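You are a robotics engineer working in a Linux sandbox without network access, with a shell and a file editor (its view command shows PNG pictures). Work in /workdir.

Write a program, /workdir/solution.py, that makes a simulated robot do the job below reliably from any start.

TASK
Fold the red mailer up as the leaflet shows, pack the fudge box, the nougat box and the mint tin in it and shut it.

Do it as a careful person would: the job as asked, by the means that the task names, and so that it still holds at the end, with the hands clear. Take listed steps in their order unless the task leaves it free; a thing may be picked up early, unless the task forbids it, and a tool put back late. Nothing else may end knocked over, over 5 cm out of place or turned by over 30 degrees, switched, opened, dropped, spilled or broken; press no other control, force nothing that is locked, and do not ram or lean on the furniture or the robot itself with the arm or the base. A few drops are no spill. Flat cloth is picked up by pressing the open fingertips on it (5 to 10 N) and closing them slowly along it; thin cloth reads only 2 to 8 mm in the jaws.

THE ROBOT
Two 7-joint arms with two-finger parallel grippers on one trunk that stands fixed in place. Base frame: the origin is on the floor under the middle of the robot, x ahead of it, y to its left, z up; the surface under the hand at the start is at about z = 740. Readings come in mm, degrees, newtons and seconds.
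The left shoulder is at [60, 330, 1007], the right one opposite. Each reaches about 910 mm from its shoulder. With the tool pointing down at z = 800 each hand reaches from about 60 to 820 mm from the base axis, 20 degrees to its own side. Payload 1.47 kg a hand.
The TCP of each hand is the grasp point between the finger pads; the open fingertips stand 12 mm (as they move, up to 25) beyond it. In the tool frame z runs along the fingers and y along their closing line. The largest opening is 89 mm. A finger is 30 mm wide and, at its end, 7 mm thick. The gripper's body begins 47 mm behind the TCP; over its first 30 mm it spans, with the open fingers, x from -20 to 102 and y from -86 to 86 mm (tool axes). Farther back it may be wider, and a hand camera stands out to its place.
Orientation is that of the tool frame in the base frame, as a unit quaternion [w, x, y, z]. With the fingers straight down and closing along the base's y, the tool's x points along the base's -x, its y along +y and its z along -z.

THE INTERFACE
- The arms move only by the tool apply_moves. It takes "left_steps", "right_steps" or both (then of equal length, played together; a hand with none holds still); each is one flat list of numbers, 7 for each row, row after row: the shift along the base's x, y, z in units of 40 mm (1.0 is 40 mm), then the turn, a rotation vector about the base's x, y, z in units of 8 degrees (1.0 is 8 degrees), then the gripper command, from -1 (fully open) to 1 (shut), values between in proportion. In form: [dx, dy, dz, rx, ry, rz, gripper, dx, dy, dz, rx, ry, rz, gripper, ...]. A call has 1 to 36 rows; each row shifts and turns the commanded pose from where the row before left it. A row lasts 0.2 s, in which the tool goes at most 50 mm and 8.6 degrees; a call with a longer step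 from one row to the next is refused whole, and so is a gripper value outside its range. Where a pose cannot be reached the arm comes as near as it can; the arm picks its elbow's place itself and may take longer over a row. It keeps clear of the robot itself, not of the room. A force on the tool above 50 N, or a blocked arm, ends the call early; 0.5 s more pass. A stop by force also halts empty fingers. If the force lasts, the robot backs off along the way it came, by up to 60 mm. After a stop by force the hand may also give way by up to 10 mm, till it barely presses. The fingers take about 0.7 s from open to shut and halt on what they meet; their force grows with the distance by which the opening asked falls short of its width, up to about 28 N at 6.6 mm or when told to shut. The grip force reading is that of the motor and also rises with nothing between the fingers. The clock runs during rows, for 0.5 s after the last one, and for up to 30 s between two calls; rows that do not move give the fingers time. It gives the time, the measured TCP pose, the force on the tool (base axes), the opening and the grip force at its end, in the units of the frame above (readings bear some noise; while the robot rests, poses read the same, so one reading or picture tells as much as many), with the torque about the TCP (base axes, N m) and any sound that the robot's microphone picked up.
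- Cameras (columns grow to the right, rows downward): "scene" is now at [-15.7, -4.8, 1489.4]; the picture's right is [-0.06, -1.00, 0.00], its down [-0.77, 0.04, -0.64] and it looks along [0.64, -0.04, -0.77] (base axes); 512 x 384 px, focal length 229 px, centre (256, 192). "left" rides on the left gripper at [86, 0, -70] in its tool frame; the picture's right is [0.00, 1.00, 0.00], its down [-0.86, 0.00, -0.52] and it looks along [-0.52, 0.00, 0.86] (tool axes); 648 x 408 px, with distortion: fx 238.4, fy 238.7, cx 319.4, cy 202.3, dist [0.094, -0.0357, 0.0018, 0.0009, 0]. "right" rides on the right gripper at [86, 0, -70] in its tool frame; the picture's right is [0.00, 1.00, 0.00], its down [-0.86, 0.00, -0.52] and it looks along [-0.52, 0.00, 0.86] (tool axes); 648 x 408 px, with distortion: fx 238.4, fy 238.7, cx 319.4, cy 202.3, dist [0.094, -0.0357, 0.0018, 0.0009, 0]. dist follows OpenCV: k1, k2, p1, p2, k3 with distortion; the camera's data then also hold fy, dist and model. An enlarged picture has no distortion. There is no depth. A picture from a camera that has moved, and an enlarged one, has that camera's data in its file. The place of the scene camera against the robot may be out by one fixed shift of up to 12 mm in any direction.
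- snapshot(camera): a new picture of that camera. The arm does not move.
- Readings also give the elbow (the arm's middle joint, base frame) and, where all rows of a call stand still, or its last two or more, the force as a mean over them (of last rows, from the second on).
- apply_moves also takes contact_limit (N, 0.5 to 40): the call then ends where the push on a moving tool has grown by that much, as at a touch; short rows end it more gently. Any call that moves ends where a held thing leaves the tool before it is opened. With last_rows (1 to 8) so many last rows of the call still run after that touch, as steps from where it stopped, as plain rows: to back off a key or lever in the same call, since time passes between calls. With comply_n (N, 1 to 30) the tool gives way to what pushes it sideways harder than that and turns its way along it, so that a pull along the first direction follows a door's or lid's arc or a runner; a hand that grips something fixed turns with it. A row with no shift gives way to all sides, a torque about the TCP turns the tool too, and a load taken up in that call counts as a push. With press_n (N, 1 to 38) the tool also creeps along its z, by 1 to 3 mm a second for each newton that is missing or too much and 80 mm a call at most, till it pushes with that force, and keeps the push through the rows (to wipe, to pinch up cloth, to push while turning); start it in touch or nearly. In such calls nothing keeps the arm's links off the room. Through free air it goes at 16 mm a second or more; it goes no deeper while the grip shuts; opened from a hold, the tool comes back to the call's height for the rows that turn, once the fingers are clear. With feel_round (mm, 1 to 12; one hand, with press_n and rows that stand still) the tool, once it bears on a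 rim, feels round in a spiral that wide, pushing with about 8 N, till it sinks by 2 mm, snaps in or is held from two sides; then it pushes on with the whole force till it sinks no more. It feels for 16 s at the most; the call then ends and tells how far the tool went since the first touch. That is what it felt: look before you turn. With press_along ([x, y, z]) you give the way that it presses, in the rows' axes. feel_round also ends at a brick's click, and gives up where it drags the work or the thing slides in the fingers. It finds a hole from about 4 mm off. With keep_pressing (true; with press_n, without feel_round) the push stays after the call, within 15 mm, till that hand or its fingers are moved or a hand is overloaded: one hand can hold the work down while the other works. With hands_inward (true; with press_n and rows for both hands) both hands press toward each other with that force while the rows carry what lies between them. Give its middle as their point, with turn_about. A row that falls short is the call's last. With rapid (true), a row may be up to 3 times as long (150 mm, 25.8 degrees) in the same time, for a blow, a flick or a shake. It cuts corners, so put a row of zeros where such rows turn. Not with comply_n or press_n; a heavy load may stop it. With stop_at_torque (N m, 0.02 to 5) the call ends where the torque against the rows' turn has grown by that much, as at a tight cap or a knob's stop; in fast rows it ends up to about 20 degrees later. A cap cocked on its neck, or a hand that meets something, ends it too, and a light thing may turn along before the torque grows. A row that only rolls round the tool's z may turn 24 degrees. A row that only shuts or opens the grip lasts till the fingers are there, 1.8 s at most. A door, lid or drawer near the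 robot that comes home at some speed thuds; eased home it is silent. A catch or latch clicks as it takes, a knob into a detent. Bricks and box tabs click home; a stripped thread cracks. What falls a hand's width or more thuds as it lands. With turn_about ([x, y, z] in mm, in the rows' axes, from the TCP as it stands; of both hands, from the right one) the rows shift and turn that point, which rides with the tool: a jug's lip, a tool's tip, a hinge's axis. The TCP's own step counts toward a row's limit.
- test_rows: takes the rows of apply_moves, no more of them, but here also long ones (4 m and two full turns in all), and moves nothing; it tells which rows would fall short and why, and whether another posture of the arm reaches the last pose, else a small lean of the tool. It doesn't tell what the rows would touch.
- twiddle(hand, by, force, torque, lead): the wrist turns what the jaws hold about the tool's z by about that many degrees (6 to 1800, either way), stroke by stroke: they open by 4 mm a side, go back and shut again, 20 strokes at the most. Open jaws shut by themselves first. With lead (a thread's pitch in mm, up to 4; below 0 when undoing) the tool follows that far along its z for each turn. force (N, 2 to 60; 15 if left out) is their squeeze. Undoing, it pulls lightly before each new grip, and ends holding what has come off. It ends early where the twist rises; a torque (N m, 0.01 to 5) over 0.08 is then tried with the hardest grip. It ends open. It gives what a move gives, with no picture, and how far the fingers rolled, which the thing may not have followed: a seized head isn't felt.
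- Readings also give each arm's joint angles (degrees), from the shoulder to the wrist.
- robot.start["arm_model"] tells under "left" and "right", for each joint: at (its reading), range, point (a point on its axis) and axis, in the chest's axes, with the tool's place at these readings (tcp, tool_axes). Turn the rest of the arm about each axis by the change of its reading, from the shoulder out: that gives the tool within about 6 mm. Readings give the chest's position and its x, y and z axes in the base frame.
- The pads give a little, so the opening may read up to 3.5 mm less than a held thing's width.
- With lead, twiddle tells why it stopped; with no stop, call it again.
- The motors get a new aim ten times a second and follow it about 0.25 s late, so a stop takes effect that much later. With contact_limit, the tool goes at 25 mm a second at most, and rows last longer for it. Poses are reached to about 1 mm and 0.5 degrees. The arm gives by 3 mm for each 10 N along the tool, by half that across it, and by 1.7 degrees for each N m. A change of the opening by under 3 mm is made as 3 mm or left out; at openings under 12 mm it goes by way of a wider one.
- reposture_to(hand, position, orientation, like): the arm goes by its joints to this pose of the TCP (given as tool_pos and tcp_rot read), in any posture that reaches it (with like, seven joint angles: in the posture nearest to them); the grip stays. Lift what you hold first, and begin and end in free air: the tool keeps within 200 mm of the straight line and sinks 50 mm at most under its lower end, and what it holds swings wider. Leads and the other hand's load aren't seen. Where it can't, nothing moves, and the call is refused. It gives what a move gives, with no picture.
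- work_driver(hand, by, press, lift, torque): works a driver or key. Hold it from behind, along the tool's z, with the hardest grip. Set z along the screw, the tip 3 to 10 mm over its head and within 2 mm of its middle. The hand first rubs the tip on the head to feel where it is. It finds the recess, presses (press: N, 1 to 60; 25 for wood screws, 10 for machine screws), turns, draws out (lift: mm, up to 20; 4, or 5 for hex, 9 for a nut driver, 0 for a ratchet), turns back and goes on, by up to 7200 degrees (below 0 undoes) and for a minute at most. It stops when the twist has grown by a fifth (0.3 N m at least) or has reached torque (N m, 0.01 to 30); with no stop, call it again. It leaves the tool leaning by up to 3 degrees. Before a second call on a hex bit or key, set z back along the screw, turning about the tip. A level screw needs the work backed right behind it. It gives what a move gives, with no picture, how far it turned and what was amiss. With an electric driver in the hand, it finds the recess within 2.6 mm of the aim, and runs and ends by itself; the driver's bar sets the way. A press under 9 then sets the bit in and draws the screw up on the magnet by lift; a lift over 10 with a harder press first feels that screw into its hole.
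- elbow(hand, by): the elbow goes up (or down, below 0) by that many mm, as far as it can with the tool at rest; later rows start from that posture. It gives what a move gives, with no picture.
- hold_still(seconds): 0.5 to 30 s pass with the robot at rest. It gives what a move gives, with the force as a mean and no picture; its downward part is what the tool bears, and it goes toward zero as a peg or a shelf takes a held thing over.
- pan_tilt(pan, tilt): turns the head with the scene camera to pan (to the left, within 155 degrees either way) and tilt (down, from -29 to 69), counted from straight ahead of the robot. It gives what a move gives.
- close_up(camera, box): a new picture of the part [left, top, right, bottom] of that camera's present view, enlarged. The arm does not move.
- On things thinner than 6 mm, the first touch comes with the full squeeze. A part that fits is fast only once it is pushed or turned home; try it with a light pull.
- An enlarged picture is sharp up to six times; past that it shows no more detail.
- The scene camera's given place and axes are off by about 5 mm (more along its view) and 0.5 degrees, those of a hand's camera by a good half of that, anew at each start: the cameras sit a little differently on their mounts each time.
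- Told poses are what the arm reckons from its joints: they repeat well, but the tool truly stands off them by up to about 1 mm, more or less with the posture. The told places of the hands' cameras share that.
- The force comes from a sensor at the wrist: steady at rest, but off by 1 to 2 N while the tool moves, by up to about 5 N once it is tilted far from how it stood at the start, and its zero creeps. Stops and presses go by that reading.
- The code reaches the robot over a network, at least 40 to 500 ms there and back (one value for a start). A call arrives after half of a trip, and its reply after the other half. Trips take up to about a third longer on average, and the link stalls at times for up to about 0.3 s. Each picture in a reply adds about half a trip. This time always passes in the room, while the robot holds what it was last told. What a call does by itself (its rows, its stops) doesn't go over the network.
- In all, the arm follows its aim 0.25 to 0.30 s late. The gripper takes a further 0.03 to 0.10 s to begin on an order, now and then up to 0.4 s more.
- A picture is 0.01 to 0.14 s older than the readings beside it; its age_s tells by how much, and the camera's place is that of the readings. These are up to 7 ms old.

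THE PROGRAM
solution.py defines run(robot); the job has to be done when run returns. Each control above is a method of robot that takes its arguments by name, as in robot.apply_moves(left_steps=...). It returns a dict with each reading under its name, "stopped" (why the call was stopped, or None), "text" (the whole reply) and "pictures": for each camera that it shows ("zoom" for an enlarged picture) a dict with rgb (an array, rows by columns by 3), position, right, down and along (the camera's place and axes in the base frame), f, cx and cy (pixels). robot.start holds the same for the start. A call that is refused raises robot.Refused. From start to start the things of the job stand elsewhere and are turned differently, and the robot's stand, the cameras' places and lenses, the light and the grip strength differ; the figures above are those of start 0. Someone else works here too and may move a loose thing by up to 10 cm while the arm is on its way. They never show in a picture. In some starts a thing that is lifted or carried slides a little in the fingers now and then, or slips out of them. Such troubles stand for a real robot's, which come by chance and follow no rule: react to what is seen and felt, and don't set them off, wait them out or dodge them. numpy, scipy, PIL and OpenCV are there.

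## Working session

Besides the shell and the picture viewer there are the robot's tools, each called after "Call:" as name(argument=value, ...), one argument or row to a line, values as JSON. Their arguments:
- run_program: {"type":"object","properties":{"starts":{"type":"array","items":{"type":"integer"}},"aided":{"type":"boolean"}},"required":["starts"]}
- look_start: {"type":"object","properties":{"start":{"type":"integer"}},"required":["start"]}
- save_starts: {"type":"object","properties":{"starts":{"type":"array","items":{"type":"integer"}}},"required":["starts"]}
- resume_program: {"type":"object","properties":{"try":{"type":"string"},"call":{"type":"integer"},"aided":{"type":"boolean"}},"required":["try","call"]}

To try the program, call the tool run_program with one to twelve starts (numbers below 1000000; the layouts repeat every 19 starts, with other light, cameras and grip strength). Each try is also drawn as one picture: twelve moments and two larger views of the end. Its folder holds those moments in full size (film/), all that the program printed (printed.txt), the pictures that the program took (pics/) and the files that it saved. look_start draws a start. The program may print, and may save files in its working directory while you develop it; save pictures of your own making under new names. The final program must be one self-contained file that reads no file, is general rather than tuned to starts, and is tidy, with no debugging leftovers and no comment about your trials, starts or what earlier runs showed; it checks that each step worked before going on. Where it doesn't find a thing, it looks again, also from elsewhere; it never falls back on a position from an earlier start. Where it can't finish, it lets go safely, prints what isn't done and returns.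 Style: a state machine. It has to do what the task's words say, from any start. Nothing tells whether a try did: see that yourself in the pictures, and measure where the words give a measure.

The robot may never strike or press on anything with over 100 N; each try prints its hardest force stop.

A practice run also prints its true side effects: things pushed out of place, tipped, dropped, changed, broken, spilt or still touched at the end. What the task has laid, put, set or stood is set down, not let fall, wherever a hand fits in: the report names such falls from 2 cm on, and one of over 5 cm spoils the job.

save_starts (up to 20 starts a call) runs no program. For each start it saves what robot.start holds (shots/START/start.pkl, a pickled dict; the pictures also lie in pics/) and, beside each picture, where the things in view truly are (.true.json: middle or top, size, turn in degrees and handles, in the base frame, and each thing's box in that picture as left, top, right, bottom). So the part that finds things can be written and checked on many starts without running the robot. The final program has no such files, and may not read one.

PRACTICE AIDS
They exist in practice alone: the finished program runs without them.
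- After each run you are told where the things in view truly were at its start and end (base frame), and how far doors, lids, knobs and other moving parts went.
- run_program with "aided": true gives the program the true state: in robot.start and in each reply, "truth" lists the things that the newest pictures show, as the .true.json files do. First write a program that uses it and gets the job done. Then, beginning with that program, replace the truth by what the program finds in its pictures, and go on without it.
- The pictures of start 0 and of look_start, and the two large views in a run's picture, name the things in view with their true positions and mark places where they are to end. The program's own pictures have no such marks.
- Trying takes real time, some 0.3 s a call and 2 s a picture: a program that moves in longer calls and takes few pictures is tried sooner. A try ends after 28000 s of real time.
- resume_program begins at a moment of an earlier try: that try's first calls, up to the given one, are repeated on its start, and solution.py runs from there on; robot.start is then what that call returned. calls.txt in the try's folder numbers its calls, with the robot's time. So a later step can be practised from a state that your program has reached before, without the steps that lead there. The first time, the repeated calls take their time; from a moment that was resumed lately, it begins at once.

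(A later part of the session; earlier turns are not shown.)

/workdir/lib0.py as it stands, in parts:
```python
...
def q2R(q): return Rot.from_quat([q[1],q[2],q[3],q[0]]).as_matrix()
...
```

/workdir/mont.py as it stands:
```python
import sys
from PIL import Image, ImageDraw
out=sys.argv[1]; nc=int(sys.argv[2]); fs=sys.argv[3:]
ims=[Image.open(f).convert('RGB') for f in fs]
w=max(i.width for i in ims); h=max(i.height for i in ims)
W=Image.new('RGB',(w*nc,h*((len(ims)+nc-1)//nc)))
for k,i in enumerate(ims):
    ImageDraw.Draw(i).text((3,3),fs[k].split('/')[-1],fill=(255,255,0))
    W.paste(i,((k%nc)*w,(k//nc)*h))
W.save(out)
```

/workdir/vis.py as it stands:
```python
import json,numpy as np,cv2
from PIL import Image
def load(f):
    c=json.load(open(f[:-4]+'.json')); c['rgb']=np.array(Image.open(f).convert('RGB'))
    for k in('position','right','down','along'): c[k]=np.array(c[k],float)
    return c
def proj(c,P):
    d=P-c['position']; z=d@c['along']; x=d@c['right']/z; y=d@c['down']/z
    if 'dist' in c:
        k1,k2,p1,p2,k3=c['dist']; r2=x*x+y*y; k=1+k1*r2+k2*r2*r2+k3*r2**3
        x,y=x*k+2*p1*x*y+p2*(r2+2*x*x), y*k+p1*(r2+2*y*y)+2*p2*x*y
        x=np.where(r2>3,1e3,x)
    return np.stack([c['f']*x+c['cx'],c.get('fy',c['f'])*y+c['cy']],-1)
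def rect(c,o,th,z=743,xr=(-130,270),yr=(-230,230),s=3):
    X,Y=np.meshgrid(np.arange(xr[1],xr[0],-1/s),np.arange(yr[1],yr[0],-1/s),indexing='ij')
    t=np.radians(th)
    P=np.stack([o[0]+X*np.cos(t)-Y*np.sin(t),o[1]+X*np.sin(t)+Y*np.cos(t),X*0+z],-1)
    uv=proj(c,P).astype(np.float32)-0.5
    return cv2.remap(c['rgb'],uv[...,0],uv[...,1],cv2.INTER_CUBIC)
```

Call:
run_program(
  starts=[4],
)

```text
start 4: the program ran to its end; ended at 30 s after 27 calls; force stops 0; side effects: none; picture: runs/005_start4/film.png
truly, at the start (base frame, mm): red mailer middle [467.0, -27.0, 741.0], turned -93.0 degrees; fudge box middle [488.0, -294.0, 750.0], turned -120.0 degrees; red mailer inside top [471.0, -28.0, 743.0], turned -93.0 degrees; nougat box middle [579.0, 291.0, 749.0], turned 122.0 degrees; mint tin middle [584.0, -289.0, 749.0], turned -118.0 degrees; red mailer left inner wall middle [476.0, 154.0, 741.0], turned to -0.0 degrees (shut 90.0, open 0.0); red mailer left wall top middle [474.0, 122.0, 741.0], turned to -0.0 degrees (shut 90.0, open 0.0); red mailer left outer wall middle [473.0, 90.0, 741.0], turned to -0.0 degrees (shut 90.0, open 0.0); red mailer left front ear middle [398.0, 81.0, 741.0], turned to -0.0 degrees (shut 90.0, open 0.0); red mailer right inner wall middle [458.0, -209.0, 741.0], turned to -0.0 degrees (shut 90.0, open 0.0); red mailer right wall top middle [460.0, -177.0, 741.0], turned to -0.0 degrees (shut 90.0, open 0.0); red mailer right outer wall middle [461.0, -145.0, 741.0], turned to -0.0 degrees (shut 90.0, open 0.0); red mailer right front ear middle [388.0, -129.0, 741.0], turned to -0.0 degrees (shut 90.0, open 0.0); red mailer left back ear middle [546.0, 74.0, 741.0], turned to 0.0 degrees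 (shut 90.0, open 0.0); red mailer right back ear middle [536.0, -136.0, 741.0], turned to 0.0 degrees (shut 90.0, open 0.0); red mailer front wall middle [392.0, -24.0, 741.0], turned to -0.0 degrees (shut 90.0, open 0.0)
truly, at the end (base frame, mm): red mailer middle [467.0, -27.0, 741.0], turned -93.0 degrees; fudge box middle [488.0, -294.0, 750.0], turned -120.0 degrees; red mailer inside top [471.0, -28.0, 743.0], turned -93.0 degrees; nougat box middle [579.0, 291.0, 749.0], turned 122.0 degrees; mint tin middle [584.0, -289.0, 749.0], turned -118.0 degrees; red mailer left front ear middle [398.0, 81.0, 741.0], turned to -0.0 degrees (shut 90.0, open 0.0); red mailer front wall middle [392.0, -24.0, 741.0], turned to -0.0 degrees (shut 90.0, open 0.0); red mailer left outer wall middle [473.0, 90.0, 741.0], turned to -0.0 degrees (shut 90.0, open 0.0); red mailer left wall top middle [474.0, 122.0, 741.0], turned to -0.0 degrees (shut 90.0, open 0.0); red mailer left inner wall middle [476.0, 154.0, 741.0], turned to -0.0 degrees (shut 90.0, open 0.0); red mailer left back ear middle [546.0, 74.0, 741.0], turned to 0.0 degrees (shut 90.0, open 0.0); red mailer back wall middle [543.0, -31.0, 741.0], turned to -0.0 degrees (shut 90.0, open 0.0); red mailer right front ear middle [388.0, -129.0, 741.0], turned to -0.0 degrees (shut 90.0, open 0.0); red mailer right outer wall middle [461.0, -145.0, 741.0], turned to -0.0 degrees (shut 90.0, open 0.0); red mailer left lid wing middle [621.0, 63.0, 741.0], turned to 0.0 degrees (shut 90.0, open 0.0); red mailer right back ear middle [536.0, -136.0, 741.0], turned to 0.0 degrees (shut 90.0, open 0.0)
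truly, parts that move: red mailer left inner wall turns from 90 (shut) to 0 (open) degrees: -0 at the start, -0 to -0 on the way, -0 at the end; red mailer left wall top turns from 90 (shut) to 0 (open) degrees: -0 at the start, -0 to -0 on the way, -0 at the end; red mailer left outer wall turns from 90 (shut) to 0 (open) degrees: -0 at the start, -0 to -0 on the way, -0 at the end; red mailer left front ear turns from 90 (shut) to 0 (open) degrees: -0 at the start, -0 to -0 on the way, -0 at the end; red mailer right inner wall turns from 90 (shut) to 0 (open) degrees: -0 at the start, -0 to -0 on the way, -0 at the end; red mailer right wall top turns from 90 (shut) to 0 (open) degrees: -0 at the start, -0 to -0 on the way, -0 at the end; red mailer right outer wall turns from 90 (shut) to 0 (open) degrees: -0 at the start, -0 to -0 on the way, -0 at the end; red mailer right front ear turns from 90 (shut) to 0 (open) degrees: -0 at the start, -0 to -0 on the way, -0 at the end
```

```bash
cd /workdir; ls runs/005_start4/pics/*zoom.png | tr '\n' ' '; cat runs/005_start4/printed.txt; python3 - <<'E'
from vis import *
from lib0 import *
import glob
d='runs/005_start4/'
o=json.load(open(d+'o.json'))
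ims=[]
for k,(f,(p,q,op)) in enumerate(zip(sorted(glob.glob(d+'pics/*zoom.png')),o)):
    if k in(5,6,2): continue
    c=load(f); R=q2R(q); s=3
    A,Z=np.meshgrid(np.arange(-110,110,1/s),np.arange(-170,40,1/s))
    P=np.array(p)+A[...,None]*R[:,1 if k<4 else 0]+Z[...,None]*R[:,2]
    uv=proj(c,P).astype(np.float32)-.5
    im=cv2.remap(c['rgb'],uv[...,0],uv[...,1],cv2.INTER_CUBIC)
    im=(255*(im/255.)**.6).astype(np.uint8); im0=im.copy()
    for a in range(-100,110,20): cv2.line(im,((a+110)*s,0),((a+110)*s,999),(255,255,255) if a else (0,255,0))
    for z in range(-160,40,20): cv2.line(im,(0,(z+170)*s),(999,(z+170)*s),(255,255,255) if z else (0,255,0))
    im=cv2.addWeighted(im,.4,im0,.6,0); cv2.putText(im,str(op),(5,20),0,.7,(255,255,0),2)
    ims.append(im)
ims.append(ims[0]*0)
Image.fromarray(np.vstack([np.hstack(ims[:3]),np.hstack(ims[3:6])])).save('pics/m.png')
E
```

```text
runs/005_start4/pics/006_zoom.png runs/005_start4/pics/010_zoom.png runs/005_start4/pics/013_zoom.png runs/005_start4/pics/017_zoom.png runs/005_start4/pics/022_zoom.png runs/005_start4/pics/025_zoom.png runs/005_start4/pics/029_zoom.png runs/005_start4/pics/032_zoom.png 
```

View /workdir/pics/m.png

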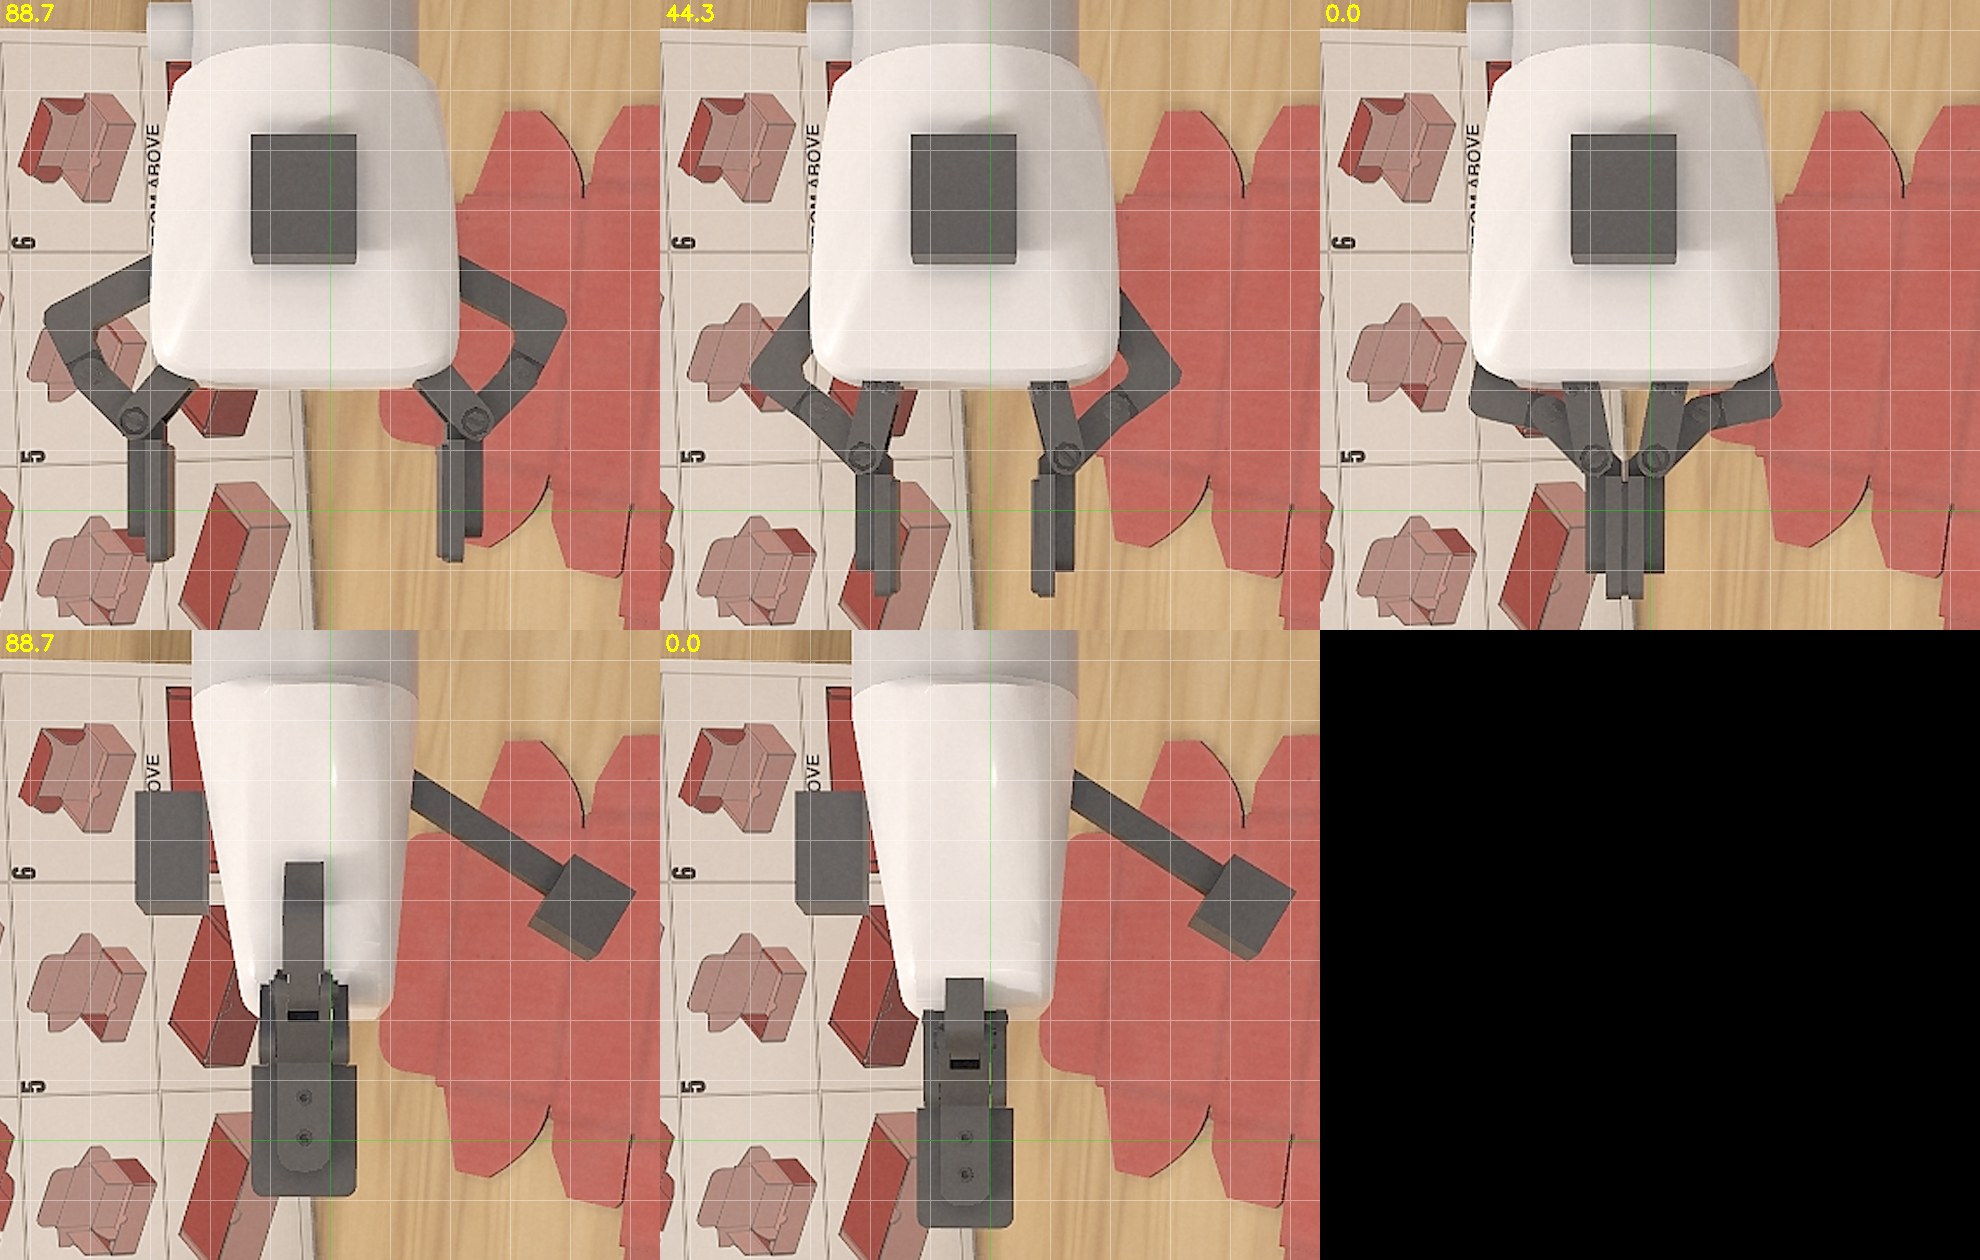

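```bash
cd /workdir
cat > dev.py <<'E'
import numpy as np, cv2, json
from scipy.spatial.transform import Rotation as Rot
HANDS=('left','right')
def q2R(q): return Rot.from_quat([q[1],q[2],q[3],q[0]]).as_matrix()
def R2q(R):
    q=Rot.from_matrix(R).as_quat(); return [float(q[3]),float(q[0]),float(q[1]),float(q[2])]
def rot(ax,d):
    ax=np.array({'x':[1,0,0],'y':[0,1,0],'z':[0,0,1]}[ax] if isinstance(ax,str) else ax,float)
    return Rot.from_rotvec(ax/np.linalg.norm(ax)*np.radians(d)).as_matrix()
def tool(az,lx=0,ly=0):
    """camera at azimuth az; wrist leaning toward +X by lx, +Y by ly"""
    return rot('y',lx)@rot('x',-ly)@rot('z',az)@np.diag([1.,-1,-1])
def tipz(op): return np.sqrt(55**2-(op/2-8.9)**2)-30.04
def sd(a): return np.sin(np.radians(a))
def cd(a): return np.cos(np.radians(a))
def log(*a):
    open('log.txt','a').write(' '.join(str(np.round(x,1)) if isinstance(x,(np.ndarray,float)) else str(x) for x in a)+'\n')
class Bot:
    def __init__(s,robot):
        s.r=robot; s.last=robot.start
        s.p={};s.R={};s.op={}
        s.sync()
        s.op={h:s.last[h+'_opening'] for h in HANDS}
        s.T={}; s.o=np.array([0,0,740.]); s.M=np.eye(3); s.n=0
        s.truth(robot.start)
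    def sync(s,hs=HANDS):
        for h in hs: s.p[h]=np.array(s.last[h+'_tool_pos']); s.R[h]=q2R(s.last[h+'_tcp_rot'])
    def truth(s,r):
        s.new={}
        for t in r.get('truth') or []: s.T[t['name']]=t; s.new[t['name']]=t
    def frame(s):
        t=s.T['red mailer']; s.o=np.array(t['centre'][:2]+[740.]); s.M=rot('z',t['yaw']+90)
    def W(s,pose):
        p,R,op=pose[:3]; R=s.M@R
        off=np.array([0,0,tipz(op)])+(np.array(pose[3]) if len(pose)>3 else 0)
        return s.o+s.M@np.array(p,float)-R@off,R,op
    def tip(s,h):
        R=q2R(s.last[h+'_tcp_rot'])
        return s.M.T@(np.array(s.last[h+'_tool_pos'])+R[:,2]*tipz(s.last[h+'_opening'])-s.o)
    def F(s,h): return s.M.T@np.array(s.last[h+'_ft_force'])
    def go(s,left=None,right=None,v=30,w=8,tag='',**kw):
        paths={h:([p] if isinstance(p,tuple) else p) for h,p in(('left',left),('right',right)) if p is not None}
        K=max(len(p) for p in paths.values())
        rows={h:[] for h in paths}
        for k in range(K):
            tg={h:s.W(p[min(k,len(p)-1)]) for h,p in paths.items()}
            n=1
            for h,(p,R,op) in tg.items():
                n=max(n,int(np.ceil(np.linalg.norm(p-s.p[h])/v)),int(np.ceil(np.degrees(Rot.from_matrix(R@s.R[h].T).magnitude())/w)))
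            for h,(p,R,op) in tg.items():
                d=(p-s.p[h])/n/40; om=np.degrees(Rot.from_matrix(R@s.R[h].T).as_rotvec())/n/8
                for i in range(n):
                    o=s.op[h]+(op-s.op[h])*(i+1)/n
                    rows[h].append([*d,*om,float(np.clip(1-2*o/88.9,-1,1))])
                s.p[h]=p; s.R[h]=R; s.op[h]=op
        N=len(next(iter(rows.values())))
        for i in range(0,N,36):
            s.last=s.r.apply_moves(**{h+'_steps':[float(x) for r in rows[h][i:i+36] for x in r] for h in rows},**kw); s.n+=1
            s.report(tag)
            if s.last['stopped'] or 'out of reach' in s.last['text'] or 'press_n' in kw:
                s.sync(rows.keys()); break
        return s.last
    def report(s,tag):
        ex=[l for l in s.last['text'].split('\n') if not l.startswith(('left_','right_','clock','chest','head','left joints','right joints'))]
        log(f'#{s.n}',tag,'L',s.tip('left'),s.F('left'),s.last['left_opening'],'R',s.tip('right'),s.F('right'),s.last['right_opening'],*[e[:200] for e in ex])
    def jump(s,h,pose,like=None):
        p,R,op=s.W(pose); k={'like':like} if like else {}
        s.last=s.r.reposture_to(hand=h,position=[float(x) for x in p],orientation=R2q(R),**k); s.n+=1; s.sync([h]); s.report('jump'); log('   q',s.last[h+'_joint angles'])
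    def look(s,size=170,cam='scene',at=(30,0,30)):
        c=s.r.start['pictures'].get('scene') if s.r.start.get('pictures') else None
        if c is not None: s.cam=c
        if not hasattr(s,'cam'): s.cam=s.r.snapshot(camera='scene')['pictures']['scene']; s.n+=1
        c=s.cam
        if cam=='scene':
            d=s.o+s.M@np.array(at)-c['position']; z=d@c['along']; u=c['f']*d@c['right']/z+c['cx']; v=c['f']*d@c['down']/z+c['cy']; k=size*c['f']/z
            r=s.r.close_up(camera='scene',box=[int(u-k),int(v-k*.75),int(u+k),int(v+k*.75)])
        else: r=s.r.snapshot(camera=cam)
        s.n+=1; s.truth(r)
        t=s.new.get('red mailer',{})
        log(f'#{s.n}   truth',t.get('centre'),t.get('yaw'),t.get('tilt'),{''.join(w[0] for w in n.split()[2:]) if n!='red mailer lid' else 'lid':t['now'] for n,t in s.new.items() if 'now' in t and abs(t['now'])>.5})
E
cat > e1.py <<'E'
def run(robot):
    b=Bot(robot); b.frame()
    RL=tool(0,30,20); RR=tool(-90,0,-0)
    b.jump('left',((20,40,150),RL,0))
    b.jump('right',((-115,-40,150),RR,0))
    b.go(left=((20,40,20),RL,0),right=((-115,-40,20),RR,0))
    b.go(left=((20,40,-5),RL,0),contact_limit=3,v=2,tag='touch')
    b.go(left=(b.tip('left')-[0,0,2],RL,0),tag='press')
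    b.go(right=((-115,-40,-5),RR,0),contact_limit=2,v=2,tag='touch')
    for z in (1,.5,0,-.5,-1,0.5):
        b.go(right=((-115,-40,z),RR,0),tag=f'z{z}')
    for x in (-112,-111,-110,-109,-108):
        b.go(right=((x,-40,.5),RR,0),tag=f'x{x}')
    for a in (5,10,20,30,45,60):
        b.go(right=((-46.5-6-55.5*cd(a),-40,.5+56*sd(a)-a/6),RR,0),v=2,tag=f'a{a}')
        b.look()
    b.go(right=((-130,-40,60),RR,0),v=5)
    b.look()
E
cat dev.py e1.py > solution.py
```

```text
(no output)
```

Call:
run_program(
  starts=[4],
  aided=true,
)

```text
start 4: the program ran to its end; ended at 38 s after 31 calls; force stops 0; side effects: gift box is still touched; picture: runs/006_start4/film.png
truly, at the start (base frame, mm): red mailer middle [467.0, -27.0, 741.0], turned -93.0 degrees; fudge box middle [488.0, -294.0, 750.0], turned -120.0 degrees; red mailer inside top [471.0, -28.0, 743.0], turned -93.0 degrees; nougat box middle [579.0, 291.0, 749.0], turned 122.0 degrees; mint tin middle [584.0, -289.0, 749.0], turned -118.0 degrees; red mailer left inner wall middle [476.0, 154.0, 741.0], turned to -0.0 degrees (shut 90.0, open 0.0); red mailer left wall top middle [474.0, 122.0, 741.0], turned to -0.0 degrees (shut 90.0, open 0.0); red mailer left outer wall middle [473.0, 90.0, 741.0], turned to -0.0 degrees (shut 90.0, open 0.0); red mailer left front ear middle [398.0, 81.0, 741.0], turned to -0.0 degrees (shut 90.0, open 0.0); red mailer right inner wall middle [458.0, -209.0, 741.0], turned to -0.0 degrees (shut 90.0, open 0.0); red mailer right wall top middle [460.0, -177.0, 741.0], turned to -0.0 degrees (shut 90.0, open 0.0); red mailer right outer wall middle [461.0, -145.0, 741.0], turned to -0.0 degrees (shut 90.0, open 0.0); red mailer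 right front ear middle [388.0, -129.0, 741.0], turned to -0.0 degrees (shut 90.0, open 0.0); red mailer left back ear middle [546.0, 74.0, 741.0], turned to 0.0 degrees (shut 90.0, open 0.0); red mailer right back ear middle [536.0, -136.0, 741.0], turned to 0.0 degrees (shut 90.0, open 0.0); red mailer front wall middle [392.0, -24.0, 741.0], turned to -0.0 degrees (shut 90.0, open 0.0)
truly, at the end (base frame, mm): red mailer middle [469.0, -28.0, 741.0], turned -92.0 degrees; fudge box middle [488.0, -294.0, 750.0], turned -120.0 degrees; red mailer inside top [473.0, -28.0, 743.0], turned -92.0 degrees; nougat box middle [579.0, 291.0, 749.0], turned 122.0 degrees; mint tin middle [584.0, -289.0, 749.0], turned -118.0 degrees; red mailer back wall middle [544.0, -30.0, 742.0], turned to 0.2 degrees (shut 90.0, open 0.0); red mailer left back ear middle [547.0, 75.0, 742.0], turned to 0.0 degrees (shut 90.0, open 0.0); red mailer left outer wall middle [473.0, 90.0, 742.0], turned to 0.0 degrees (shut 90.0, open 0.0); red mailer front wall middle [394.0, -25.0, 742.0], turned to 0.5 degrees (shut 90.0, open 0.0); red mailer left wall top middle [475.0, 122.0, 742.0], turned to -0.0 degrees (shut 90.0, open 0.0); red mailer right front ear middle [391.0, -130.0, 742.0], turned to 0.0 degrees (shut 90.0, open 0.0); red mailer left front ear middle [399.0, 80.0, 742.0], turned to 0.0 degrees (shut 90.0, open 0.0); red mailer left lid wing middle [622.0, 64.0, 742.0], turned to 0.0 degrees (shut 90.0, open 0.0); red mailer lid middle [618.0, -33.0, 742.0], turned to 0.0 degrees (shut 90.0, open 0.0); red mailer left inner wall middle [476.0, 154.0, 742.0], turned to -0.0 degrees (shut 90.0, open 0.0); red mailer right back ear middle [539.0, -135.0, 742.0], turned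 to 0.0 degrees (shut 90.0, open 0.0)
truly, parts that move: red mailer left inner wall turns from 90 (shut) to 0 (open) degrees: -0 at the start, -0 to -0 on the way, -0 at the end; red mailer left wall top turns from 90 (shut) to 0 (open) degrees: -0 at the start, -0 to -0 on the way, -0 at the end; red mailer left outer wall turns from 90 (shut) to 0 (open) degrees: -0 at the start, -0 to -0 on the way, 0 at the end; red mailer left front ear turns from 90 (shut) to 0 (open) degrees: -0 at the start, -0 to -0 on the way, 0 at the end; red mailer right inner wall turns from 90 (shut) to 0 (open) degrees: -0 at the start, -0 to -0 on the way, -0 at the end; red mailer right wall top turns from 90 (shut) to 0 (open) degrees: -0 at the start, -0 to -0 on the way, -0 at the end; red mailer right outer wall turns from 90 (shut) to 0 (open) degrees: -0 at the start, -0 to -0 on the way, 0 at the end; red mailer right front ear turns from 90 (shut) to 0 (open) degrees: -0 at the start, -0 to -0 on the way, 0 at the end
```

```bash
cd /workdir; cat > last.sh <<'E'
d=$(ls -d runs/* | tail -1); cat $d/log.txt | tr -s ' '; tail -5 $d/printed.txt
fs=$(ls $d/pics/*.png | grep -v '/000_' | tail -${2:-12}); [ -n "$fs" ] && python3 mont.py pics/m.png ${1:-3} $fs
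E
bash last.sh
```

```text
#1 jump L [ 25.4 44.2 159.6] [0.1 0.3 0.2] 88.7 R [ -37.4 -168.3 286.1] [ 0. -0.1 0.1] 88.7
 q [35.2, 32.4, -16.6, 85.5, 36.1, 88.3, 12.5]
#2 jump L [ 26.1 44. 159.8] [-0.1 0.2 0.6] 88.7 R [-114.6 -39.9 162.4] [0.4 0. 0.2] 88.7
 q [-45.9, -58.0, 72.5, 132.4, 55.3, 80.2, 92.6]
#3 L [21.1 40. 21.2] [-0. 0.3 1. ] 0.0 R [-116. -39.9 19.4] [-0.1 -0.3 -0.1] 0.0
#4 touch L [20.8 40.1 11.4] [-0. 0.4 1.8] 0.0 R [-116.1 -39.6 19.8] [ 0.1 0. -0.1] 0.0 stopped in row 7 (left hand): the force on the tool changed by as much as was asked; the commanded pose now lies on the row's line, as far along as the tool got
#5 press L [20.8 40. 10.9] [-0.3 0.3 4. ] 0.0 R [-116.1 -39.7 19.8] [ 0.2 0.1 -0.2] 0.0
#6 touch L [20.8 40. 11.4] [-0. 0.1 2. ] 0.0 R [-115.8 -39.9 -4.7] [ 0.2 -0.4 0.2] 0.0 stopped in row 13 (right hand): the force on the tool changed by as much as was asked; the commanded pose now lies on the row's line, as far along as the tool got
#7 z1 L [20.8 40. 11.4] [-0.3 -0.1 2.2] 0.0 R [-114.8 -40. 0.9] [ 0.3 -0.1 0.1] 0.0
#8 z0.5 L [20.8 40. 11.4] [-0.2 0.1 2.1] 0.0 R [-114.9 -40.1 0.8] [ 0.3 -0.3 -0.1] 0.0
#9 z0 L [20.8 40. 11.4] [-0.3 0.1 1.9] 0.0 R [-114.8 -40.3 -0.4] [ 0.1 -0.1 -0.2] 0.0
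#10 z-0.5 L [20.8 40. 11.4] [-0.3 0.2 2.2] 0.0 R [-114.8 -40.3 -0.3] [ 0.2 -0.3 0.1] 0.0
#11 z-1 L [20.8 40. 11.4] [-0.2 0.1 2. ] 0.0 R [-114.8 -40.2 -1.1] [ 0. -0.4 -0.2] 0.0
#12 z0.5 L [20.8 40. 11.4] [-0.2 0.2 2.1] 0.0 R [-114.9 -40.2 -0.2] [ 0.1 -0.2 -0.3] 0.0
#13 x-112 L [20.8 40. 11.4] [-0.2 0.1 2. ] 0.0 R [-112.6 -39.7 0.4] [-0.2 -0. 0.1] 0.0
#14 x-111 L [20.9 40. 11.4] [-0. 0.1 2. ] 0.0 R [-111.8 -39.6 0.3] [ 0.3 -0.6 0. ] 0.0
#15 x-110 L [20.9 40.1 11.4] [-0. 0.2 2. ] 0.0 R [-110.7 -39.9 0.2] [-0.3 -0. -0.3] 0.0
#16 x-109 L [21.3 40.3 11.5] [0.8 0.5 1.8] 0.0 R [-109.6 -39.7 0.2] [-1.1 -0.7 -0.2] 0.0
#17 x-108 L [21.3 40.2 11.5] [0.8 0.6 2.1] 0.0 R [-108.8 -40. 0.2] [-1.3 -0.9 -0.1] 0.0
#18 a5 L [21. 40.2 11.4] [0.8 0.6 2. ] 0.0 R [-108. -39.9 4.2] [ 0.1 -0.2 -0.1] 0.0
#19 truth [469.0, -28.0, 741.0] -92.0 0 {}
#20 a10 L [21. 40.2 11.4] [0.5 0.7 2. ] 0.0 R [-107.1 -39.8 8.2] [ 0. -0.2 -0.2] 0.0
#21 truth [469.0, -28.0, 741.0] -92.0 0 {}
#22 a20 L [21. 40.2 11.4] [0.4 0.6 1.9] 0.0 R [-105.1 -39.7 16.4] [-0.1 -0.2 -0.5] 0.0
#23 truth [469.0, -28.0, 741.0] -92.0 0 {}
#24 a30 L [21. 40.2 11.4] [0.3 0.5 1.9] 0.0 R [-100.8 -39.2 23.3] [ 0. -0.4 -0.2] 0.0
#25 truth [469.0, -28.0, 741.0] -92.0 0 {}
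#26 a45 L [21. 40.2 11.4] [0.3 0.7 1.9] 0.0 R [-92.1 -40.1 31.9] [-0.4 -0.2 -0.1] 0.0
#27 truth [469.0, -28.0, 741.0] -92.0 0 {}
#28 a60 L [21. 40.1 11.4] [0.4 0.6 1.8] 0.0 R [-80.5 -40. 38.7] [ 0.1 -0.2 0. ] 0.0
#29 truth [469.0, -28.0, 741.0] -92.0 0 {}
#30 L [20.9 40.1 11.4] [0.2 0.6 1.8] 0.0 R [-130.2 -41.2 60. ] [ 0. -0.3 -0.3] 0.0
#31 truth [469.0, -28.0, 741.0] -92.0 0 {}
```

View /workdir/pics/m.png

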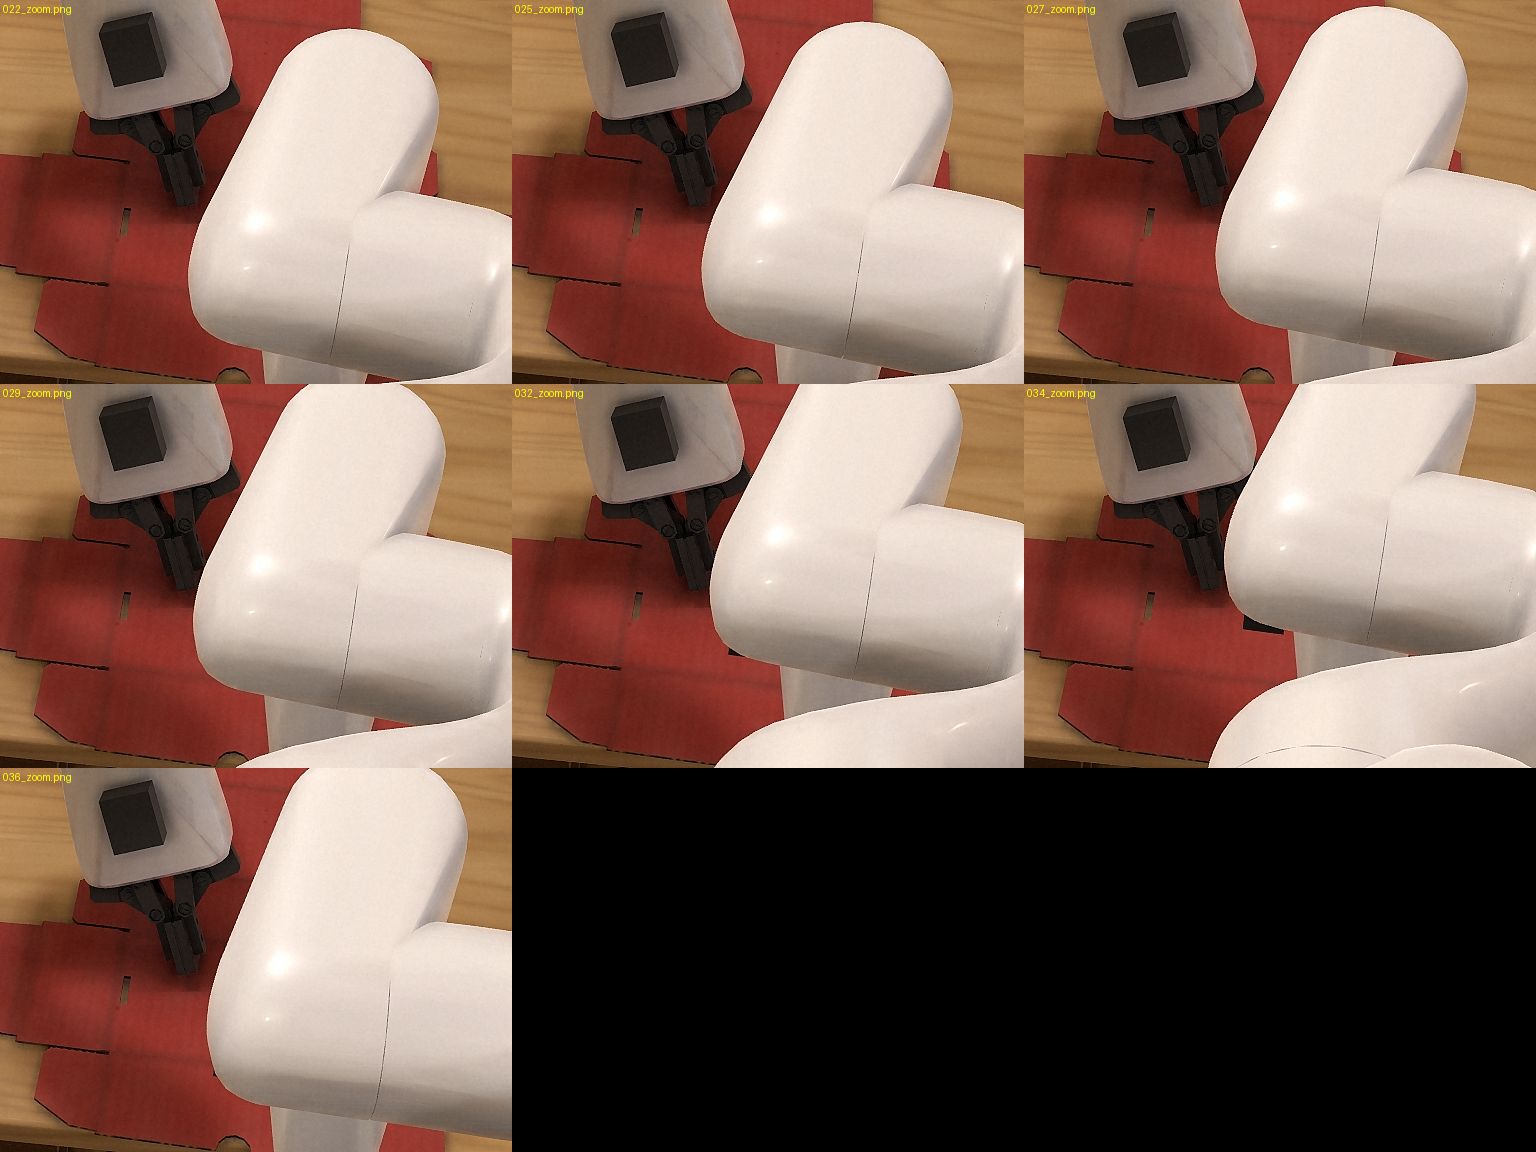

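```bash
cd /workdir; cat > e1.py <<'E'
def run(robot):
    b=Bot(robot); b.frame()
    RL=tool(0,15,20); RR=tool(-90,0,-0)
    b.jump('left',((20,40,150),RL,0))
    b.jump('right',((-115,-40,150),RR,0))
    b.go(left=((10,40,25),RL,0),right=((-115,-40,20),RR,0))
    b.go(left=((10,40,-5),RL,0),contact_limit=3,v=2,tag='touch')
    b.go(left=(b.tip('left')-[0,0,6],RL,0),tag='press')
    b.go(right=((-115,-40,-5),RR,0),contact_limit=2,v=2,tag='touch')
    for z in (-1,0.5):
        b.go(right=((-115,-40,z),RR,0),tag=f'z{z}')
    for x in (-110,-108):
        b.go(right=((x,-40,.5),RR,0),tag=f'x{x}')
    def st(a): return ((-46.5-6-55.5*cd(a),-40,.5+56*sd(a)-a/6),RR,0)
    for a in (2,5,10,20,40,60):
        b.go(right=st(a),v=2,tag=f'a{a}')
        if a in(10,40): b.look(cam='left')
    for x in (-55,-40):
        b.go(right=((x,-40,40),RR,0),v=2)
        b.look(cam='left')
        b.go(right=((-120,-40,40),RR,0),v=5)
        b.look(cam='left')
E
cat dev.py e1.py > solution.py
```

```text
(no output)
```

Call:
run_program(
  starts=[7],
  aided=true,
)

```text
start 7: the program ran to its end; ended at 51 s after 27 calls; force stops 0; side effects: gift box is still touched; picture: runs/007_start7/film.png
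truly, at the start (base frame, mm): red mailer middle [529.0, 65.0, 741.0], turned -79.0 degrees; fudge box middle [484.0, -205.0, 750.0], turned -111.0 degrees; red mailer inside top [533.0, 66.0, 743.0], turned -79.0 degrees; nougat box middle [534.0, 370.0, 749.0], turned 127.0 degrees; mint tin middle [576.0, -227.0, 749.0], turned -102.0 degrees; red mailer left inner wall middle [495.0, 244.0, 741.0], turned to -0.0 degrees (shut 90.0, open 0.0); red mailer left back ear middle [582.0, 182.0, 741.0], turned to 0.0 degrees (shut 90.0, open 0.0); red mailer left wall top middle [501.0, 213.0, 741.0], turned to -0.0 degrees (shut 90.0, open 0.0); red mailer left lid wing middle [657.0, 189.0, 741.0], turned to 0.0 degrees (shut 90.0, open 0.0); red mailer left outer wall middle [507.0, 181.0, 741.0], turned to -0.0 degrees (shut 90.0, open 0.0); red mailer left front ear middle [436.0, 155.0, 741.0], turned to -0.0 degrees (shut 90.0, open 0.0); red mailer back wall middle [603.0, 80.0, 741.0], turned to -0.0 degrees (shut 90.0, open 0.0); red mailer lid middle [675.0, 93.0, 741.0], turned to -0.0 degrees (shut 90.0, open 0.0); red mailer right front ear middle [476.0, -52.0, 741.0], turned to -0.0 degrees (shut 90.0, open 0.0); red mailer tuck flap middle [744.0, 106.0, 741.0], turned to -0.0 degrees (shut 90.0, open 0.0); red mailer front wall middle [455.0, 51.0, 741.0], turned to 0.0 degrees (shut 90.0, open 0.0)
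truly, at the end (base frame, mm): red mailer middle [530.0, 65.0, 741.0], turned -79.0 degrees; fudge box middle [484.0, -205.0, 750.0], turned -111.0 degrees; red mailer inside top [534.0, 66.0, 743.0], turned -79.0 degrees; nougat box middle [534.0, 370.0, 749.0], turned 127.0 degrees; mint tin middle [576.0, -227.0, 749.0], turned -102.0 degrees; red mailer left outer wall middle [508.0, 181.0, 742.0], turned to 0.0 degrees (shut 90.0, open 0.0); red mailer back wall middle [604.0, 80.0, 741.0], turned to -0.0 degrees (shut 90.0, open 0.0); red mailer left back ear middle [583.0, 182.0, 742.0], turned to 0.0 degrees (shut 90.0, open 0.0); red mailer front wall middle [456.0, 51.0, 741.0], turned to -0.0 degrees (shut 90.0, open 0.0); red mailer right front ear middle [477.0, -52.0, 742.0], turned to 0.0 degrees (shut 90.0, open 0.0); red mailer left wall top middle [502.0, 212.0, 742.0], turned to -0.0 degrees (shut 90.0, open 0.0); red mailer left front ear middle [437.0, 154.0, 742.0], turned to 0.0 degrees (shut 90.0, open 0.0); red mailer left inner wall middle [496.0, 243.0, 742.0], turned to -0.0 degrees (shut 90.0, open 0.0); red mailer left lid wing middle [658.0, 189.0, 742.0], turned to 0.0 degrees (shut 90.0, open 0.0); red mailer lid middle [677.0, 93.0, 741.0], turned to 0.0 degrees (shut 90.0, open 0.0); red mailer right outer wall middle [552.0, -50.0, 741.0], turned to -0.0 degrees (shut 90.0, open 0.0)
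truly, parts that move: red mailer left inner wall turns from 90 (shut) to 0 (open) degrees: -0 at the start, -0 to -0 on the way, -0 at the end; red mailer left back ear turns from 90 (shut) to 0 (open) degrees: 0 at the start, 0 to 0 on the way, 0 at the end; red mailer left wall top turns from 90 (shut) to 0 (open) degrees: -0 at the start, -0 to -0 on the way, -0 at the end; red mailer left lid wing turns from 90 (shut) to 0 (open) degrees: 0 at the start, 0 to 0 on the way, 0 at the end; red mailer left outer wall turns from 90 (shut) to 0 (open) degrees: -0 at the start, -0 to -0 on the way, 0 at the end; red mailer left front ear turns from 90 (shut) to 0 (open) degrees: -0 at the start, -0 to -0 on the way, 0 at the end; red mailer back wall turns from 90 (shut) to 0 (open) degrees: -0 at the start, -0 to -0 on the way, -0 at the end; red mailer lid turns from 90 (shut) to 0 (open) degrees: -0 at the start, -0 to -0 on the way, 0 at the end
```

```bash
cd /workdir; bash last.sh 2 4
```

```text
#1 jump L [ 23.3 44.5 161. ] [-1.2 -1.2 0.7] 88.7 R [-181.9 -138.7 317.2] [ 0.3 -0.2 0.1] 88.7
 q [30.2, 18.3, -18.1, 105.2, 32.8, 66.6, 10.9]
#2 jump L [ 23. 44. 161.] [-0.7 -1.2 0.8] 88.7 R [-114.6 -40.2 162.1] [-0.1 -0.3 0. ] 88.7
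 q [45.6, 7.9, -3.2, 116.4, 0.6, 55.9, 121.0]
#3 L [ 9.6 39.4 25.4] [-0.7 -1.2 1.1] 0.0 R [-114.8 -39.8 19.8] [-0. -0.1 0.1] 0.0
#4 touch L [10. 39.3 8.6] [-1. -0.7 1.4] 0.0 R [-115. -40. 19.8] [ 0.1 -0.2 0.2] 0.0 stopped in row 11 (left hand): the force on the tool changed by as much as was asked; the commanded pose now lies on the row's line, as far along as the tool got
#5 press L [10.4 39.1 7.5] [-2.9 1. 9.8] 0.0 R [-115.1 -40. 19.8] [ 0.1 -0. 0.2] 0.0
#6 touch L [10.4 39.1 8.2] [-1.3 -0.9 3.2] 0.0 R [-115.4 -39.9 0.4] [ 0.2 -0.1 0. ] 0.0 stopped in row 13 (right hand): the force on the tool changed by as much as was asked; the commanded pose now lies on the row's line, as far along as the tool got
#7 z-1 L [10.4 39.1 8.2] [-1.2 -1. 3.2] 0.0 R [-115. -39.8 0.4] [-2.4 -0.9 4.6] 0.0
#8 z0.5 L [10.5 39. 8.2] [-1.4 -1. 3.4] 0.0 R [-115.1 -39.8 0.4] [ 0.2 -0. 0.5] 0.0
#9 x-110 L [10.5 39. 8.2] [-1.2 -1.1 3.5] 0.0 R [-109.7 -39.3 1.4] [-1.1 -0.2 1.7] 0.0
#10 x-108 L [10.6 39.1 8.2] [-0.8 -1.1 3.2] 0.0 R [-108.4 -39.5 2.4] [-3. 0.2 5.1] 0.0
#11 a2 L [10.6 39.1 8.2] [-0.9 -0.9 3.2] 0.0 R [-107.9 -39.5 2.7] [-2.4 -0.6 3.8] 0.0
#12 a5 L [10.5 39.1 8.2] [-0.9 -0.8 3.4] 0.0 R [-107.4 -40.2 4.5] [ 0.1 -0. 0.1] 0.0
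#13 a10 L [10.5 39.1 8.2] [-1. -0.9 3.4] 0.0 R [-107.4 -40.5 8. ] [-0. -0.2 0. ] 0.0
#14 truth [530.0, 65.0, 742.0] -79.0 0 {}
#15 a20 L [10.5 39.1 8.2] [-1. -0.8 3.5] 0.0 R [-104.7 -40.1 16.6] [ 0.2 -0.1 -0.1] 0.0
#16 a40 L [10.5 39.1 8.2] [-1.1 -0.8 3.5] 0.0 R [-93.6 -40.2 29.8] [0. 0. 0.] 0.0
#17 truth [530.0, 65.0, 741.0] -79.0 0 {}
#18 a60 L [10.5 39.1 8.2] [-1. -0.9 3.5] 0.0 R [-79.3 -40.9 38.6] [ 0.2 -0. -0.1] 0.0
#19 L [10.5 39.1 8.2] [-0.8 -1. 3.4] 0.0 R [-54. -40.2 40.4] [0. 0.1 0.1] 0.0
#20 truth [530.0, 65.0, 741.0] -79.0 0 {}
#21 L [10.5 39.1 8.2] [-1. -0.8 3.5] 0.0 R [-120. -40. 40.1] [ 0.2 0.1 -0.1] 0.0
#22 truth [530.0, 65.0, 741.0] -79.0 0 {}
#23 L [10.5 39.1 8.2] [-1. -0.8 3.5] 0.0 R [-46.8 -40. 39.8] [-0. -0.2 0. ] 0.0
#24 L [10.5 39.1 8.2] [-1. -0.9 3.6] 0.0 R [-38.2 -39.4 40. ] [ 0.2 -0.1 0. ] 0.0
#25 truth [530.0, 65.0, 741.0] -79.0 0 {}
#26 L [10.5 39.1 8.2] [-0.9 -0.9 3.4] 0.0 R [-118.8 -40. 40.1] [ 0.1 -0. 0.2] 0.0
#27 truth [530.0, 65.0, 741.0] -79.0 0 {}
```

```bash
cd /workdir; cat >> dev.py <<'E'
    def at(s,h,off=(0,0,0)):
        return s.tip(h)+s.M.T@q2R(s.last[h+'_tcp_rot'])@np.array(off)
E
cat > e1.py <<'E'
def run(robot):
    b=Bot(robot); b.frame()
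    RL=tool(0,15,20); RR=tool(-90,0,-0)
    b.jump('left',((20,40,150),RL,0))
    b.jump('right',((-90,-170,150),RR,0))
    rep=b.report; b.report=lambda t:0
    for lx,ly in ((0,0),(-10,0),(-20,0),(-30,0),(-38,0),(0,-10),(0,-20),(0,-35),(0,-50)):
        R=tool(-90,lx,ly); e=6*sd(-lx)+16*sd(-ly)
        b.go(right=((-90,-170,e+5),R,0))
        b.go(right=((-90,-170,e-6),R,0),contact_limit=2,v=1)
        b.go(right=(b.tip('right')-[0,0,.7],R,0))
        log(lx,ly,np.round(b.tip('right')[2],2),b.F('right'))
        b.go(right=((-90,-170,e+10),R,0))
    b.report=rep
    op=40; off=(0,op/2,0); RR=tool(-90,-10,0)
    b.go(left=((10,40,25),RL,0),right=((-112,-40,20),RR,op,off))
    b.go(right=((-112,-40,-5),RR,op,off),contact_limit=2,v=2,tag='touch')
    z=b.at('right',off)[2]; log('z',z)
    b.go(left=((10,40,3),RL,0),tag='press',v=3)
    for x in (-106,-104,-102):
        b.go(right=((x,-40,z+.2),RR,op,off),tag=f'x{x}')
    def st(a): return ((-46.5-(55.5-a/10)*cd(a),-40,z+56*sd(a)-a/6),RR,op,off)
    for a in (2,5,10,20,40):
        b.go(right=st(a),v=2,tag=f'a{a}')
        if a in(10,40): b.look(cam='right')
E
cat dev.py e1.py > solution.py
```

```text
(no output)
```

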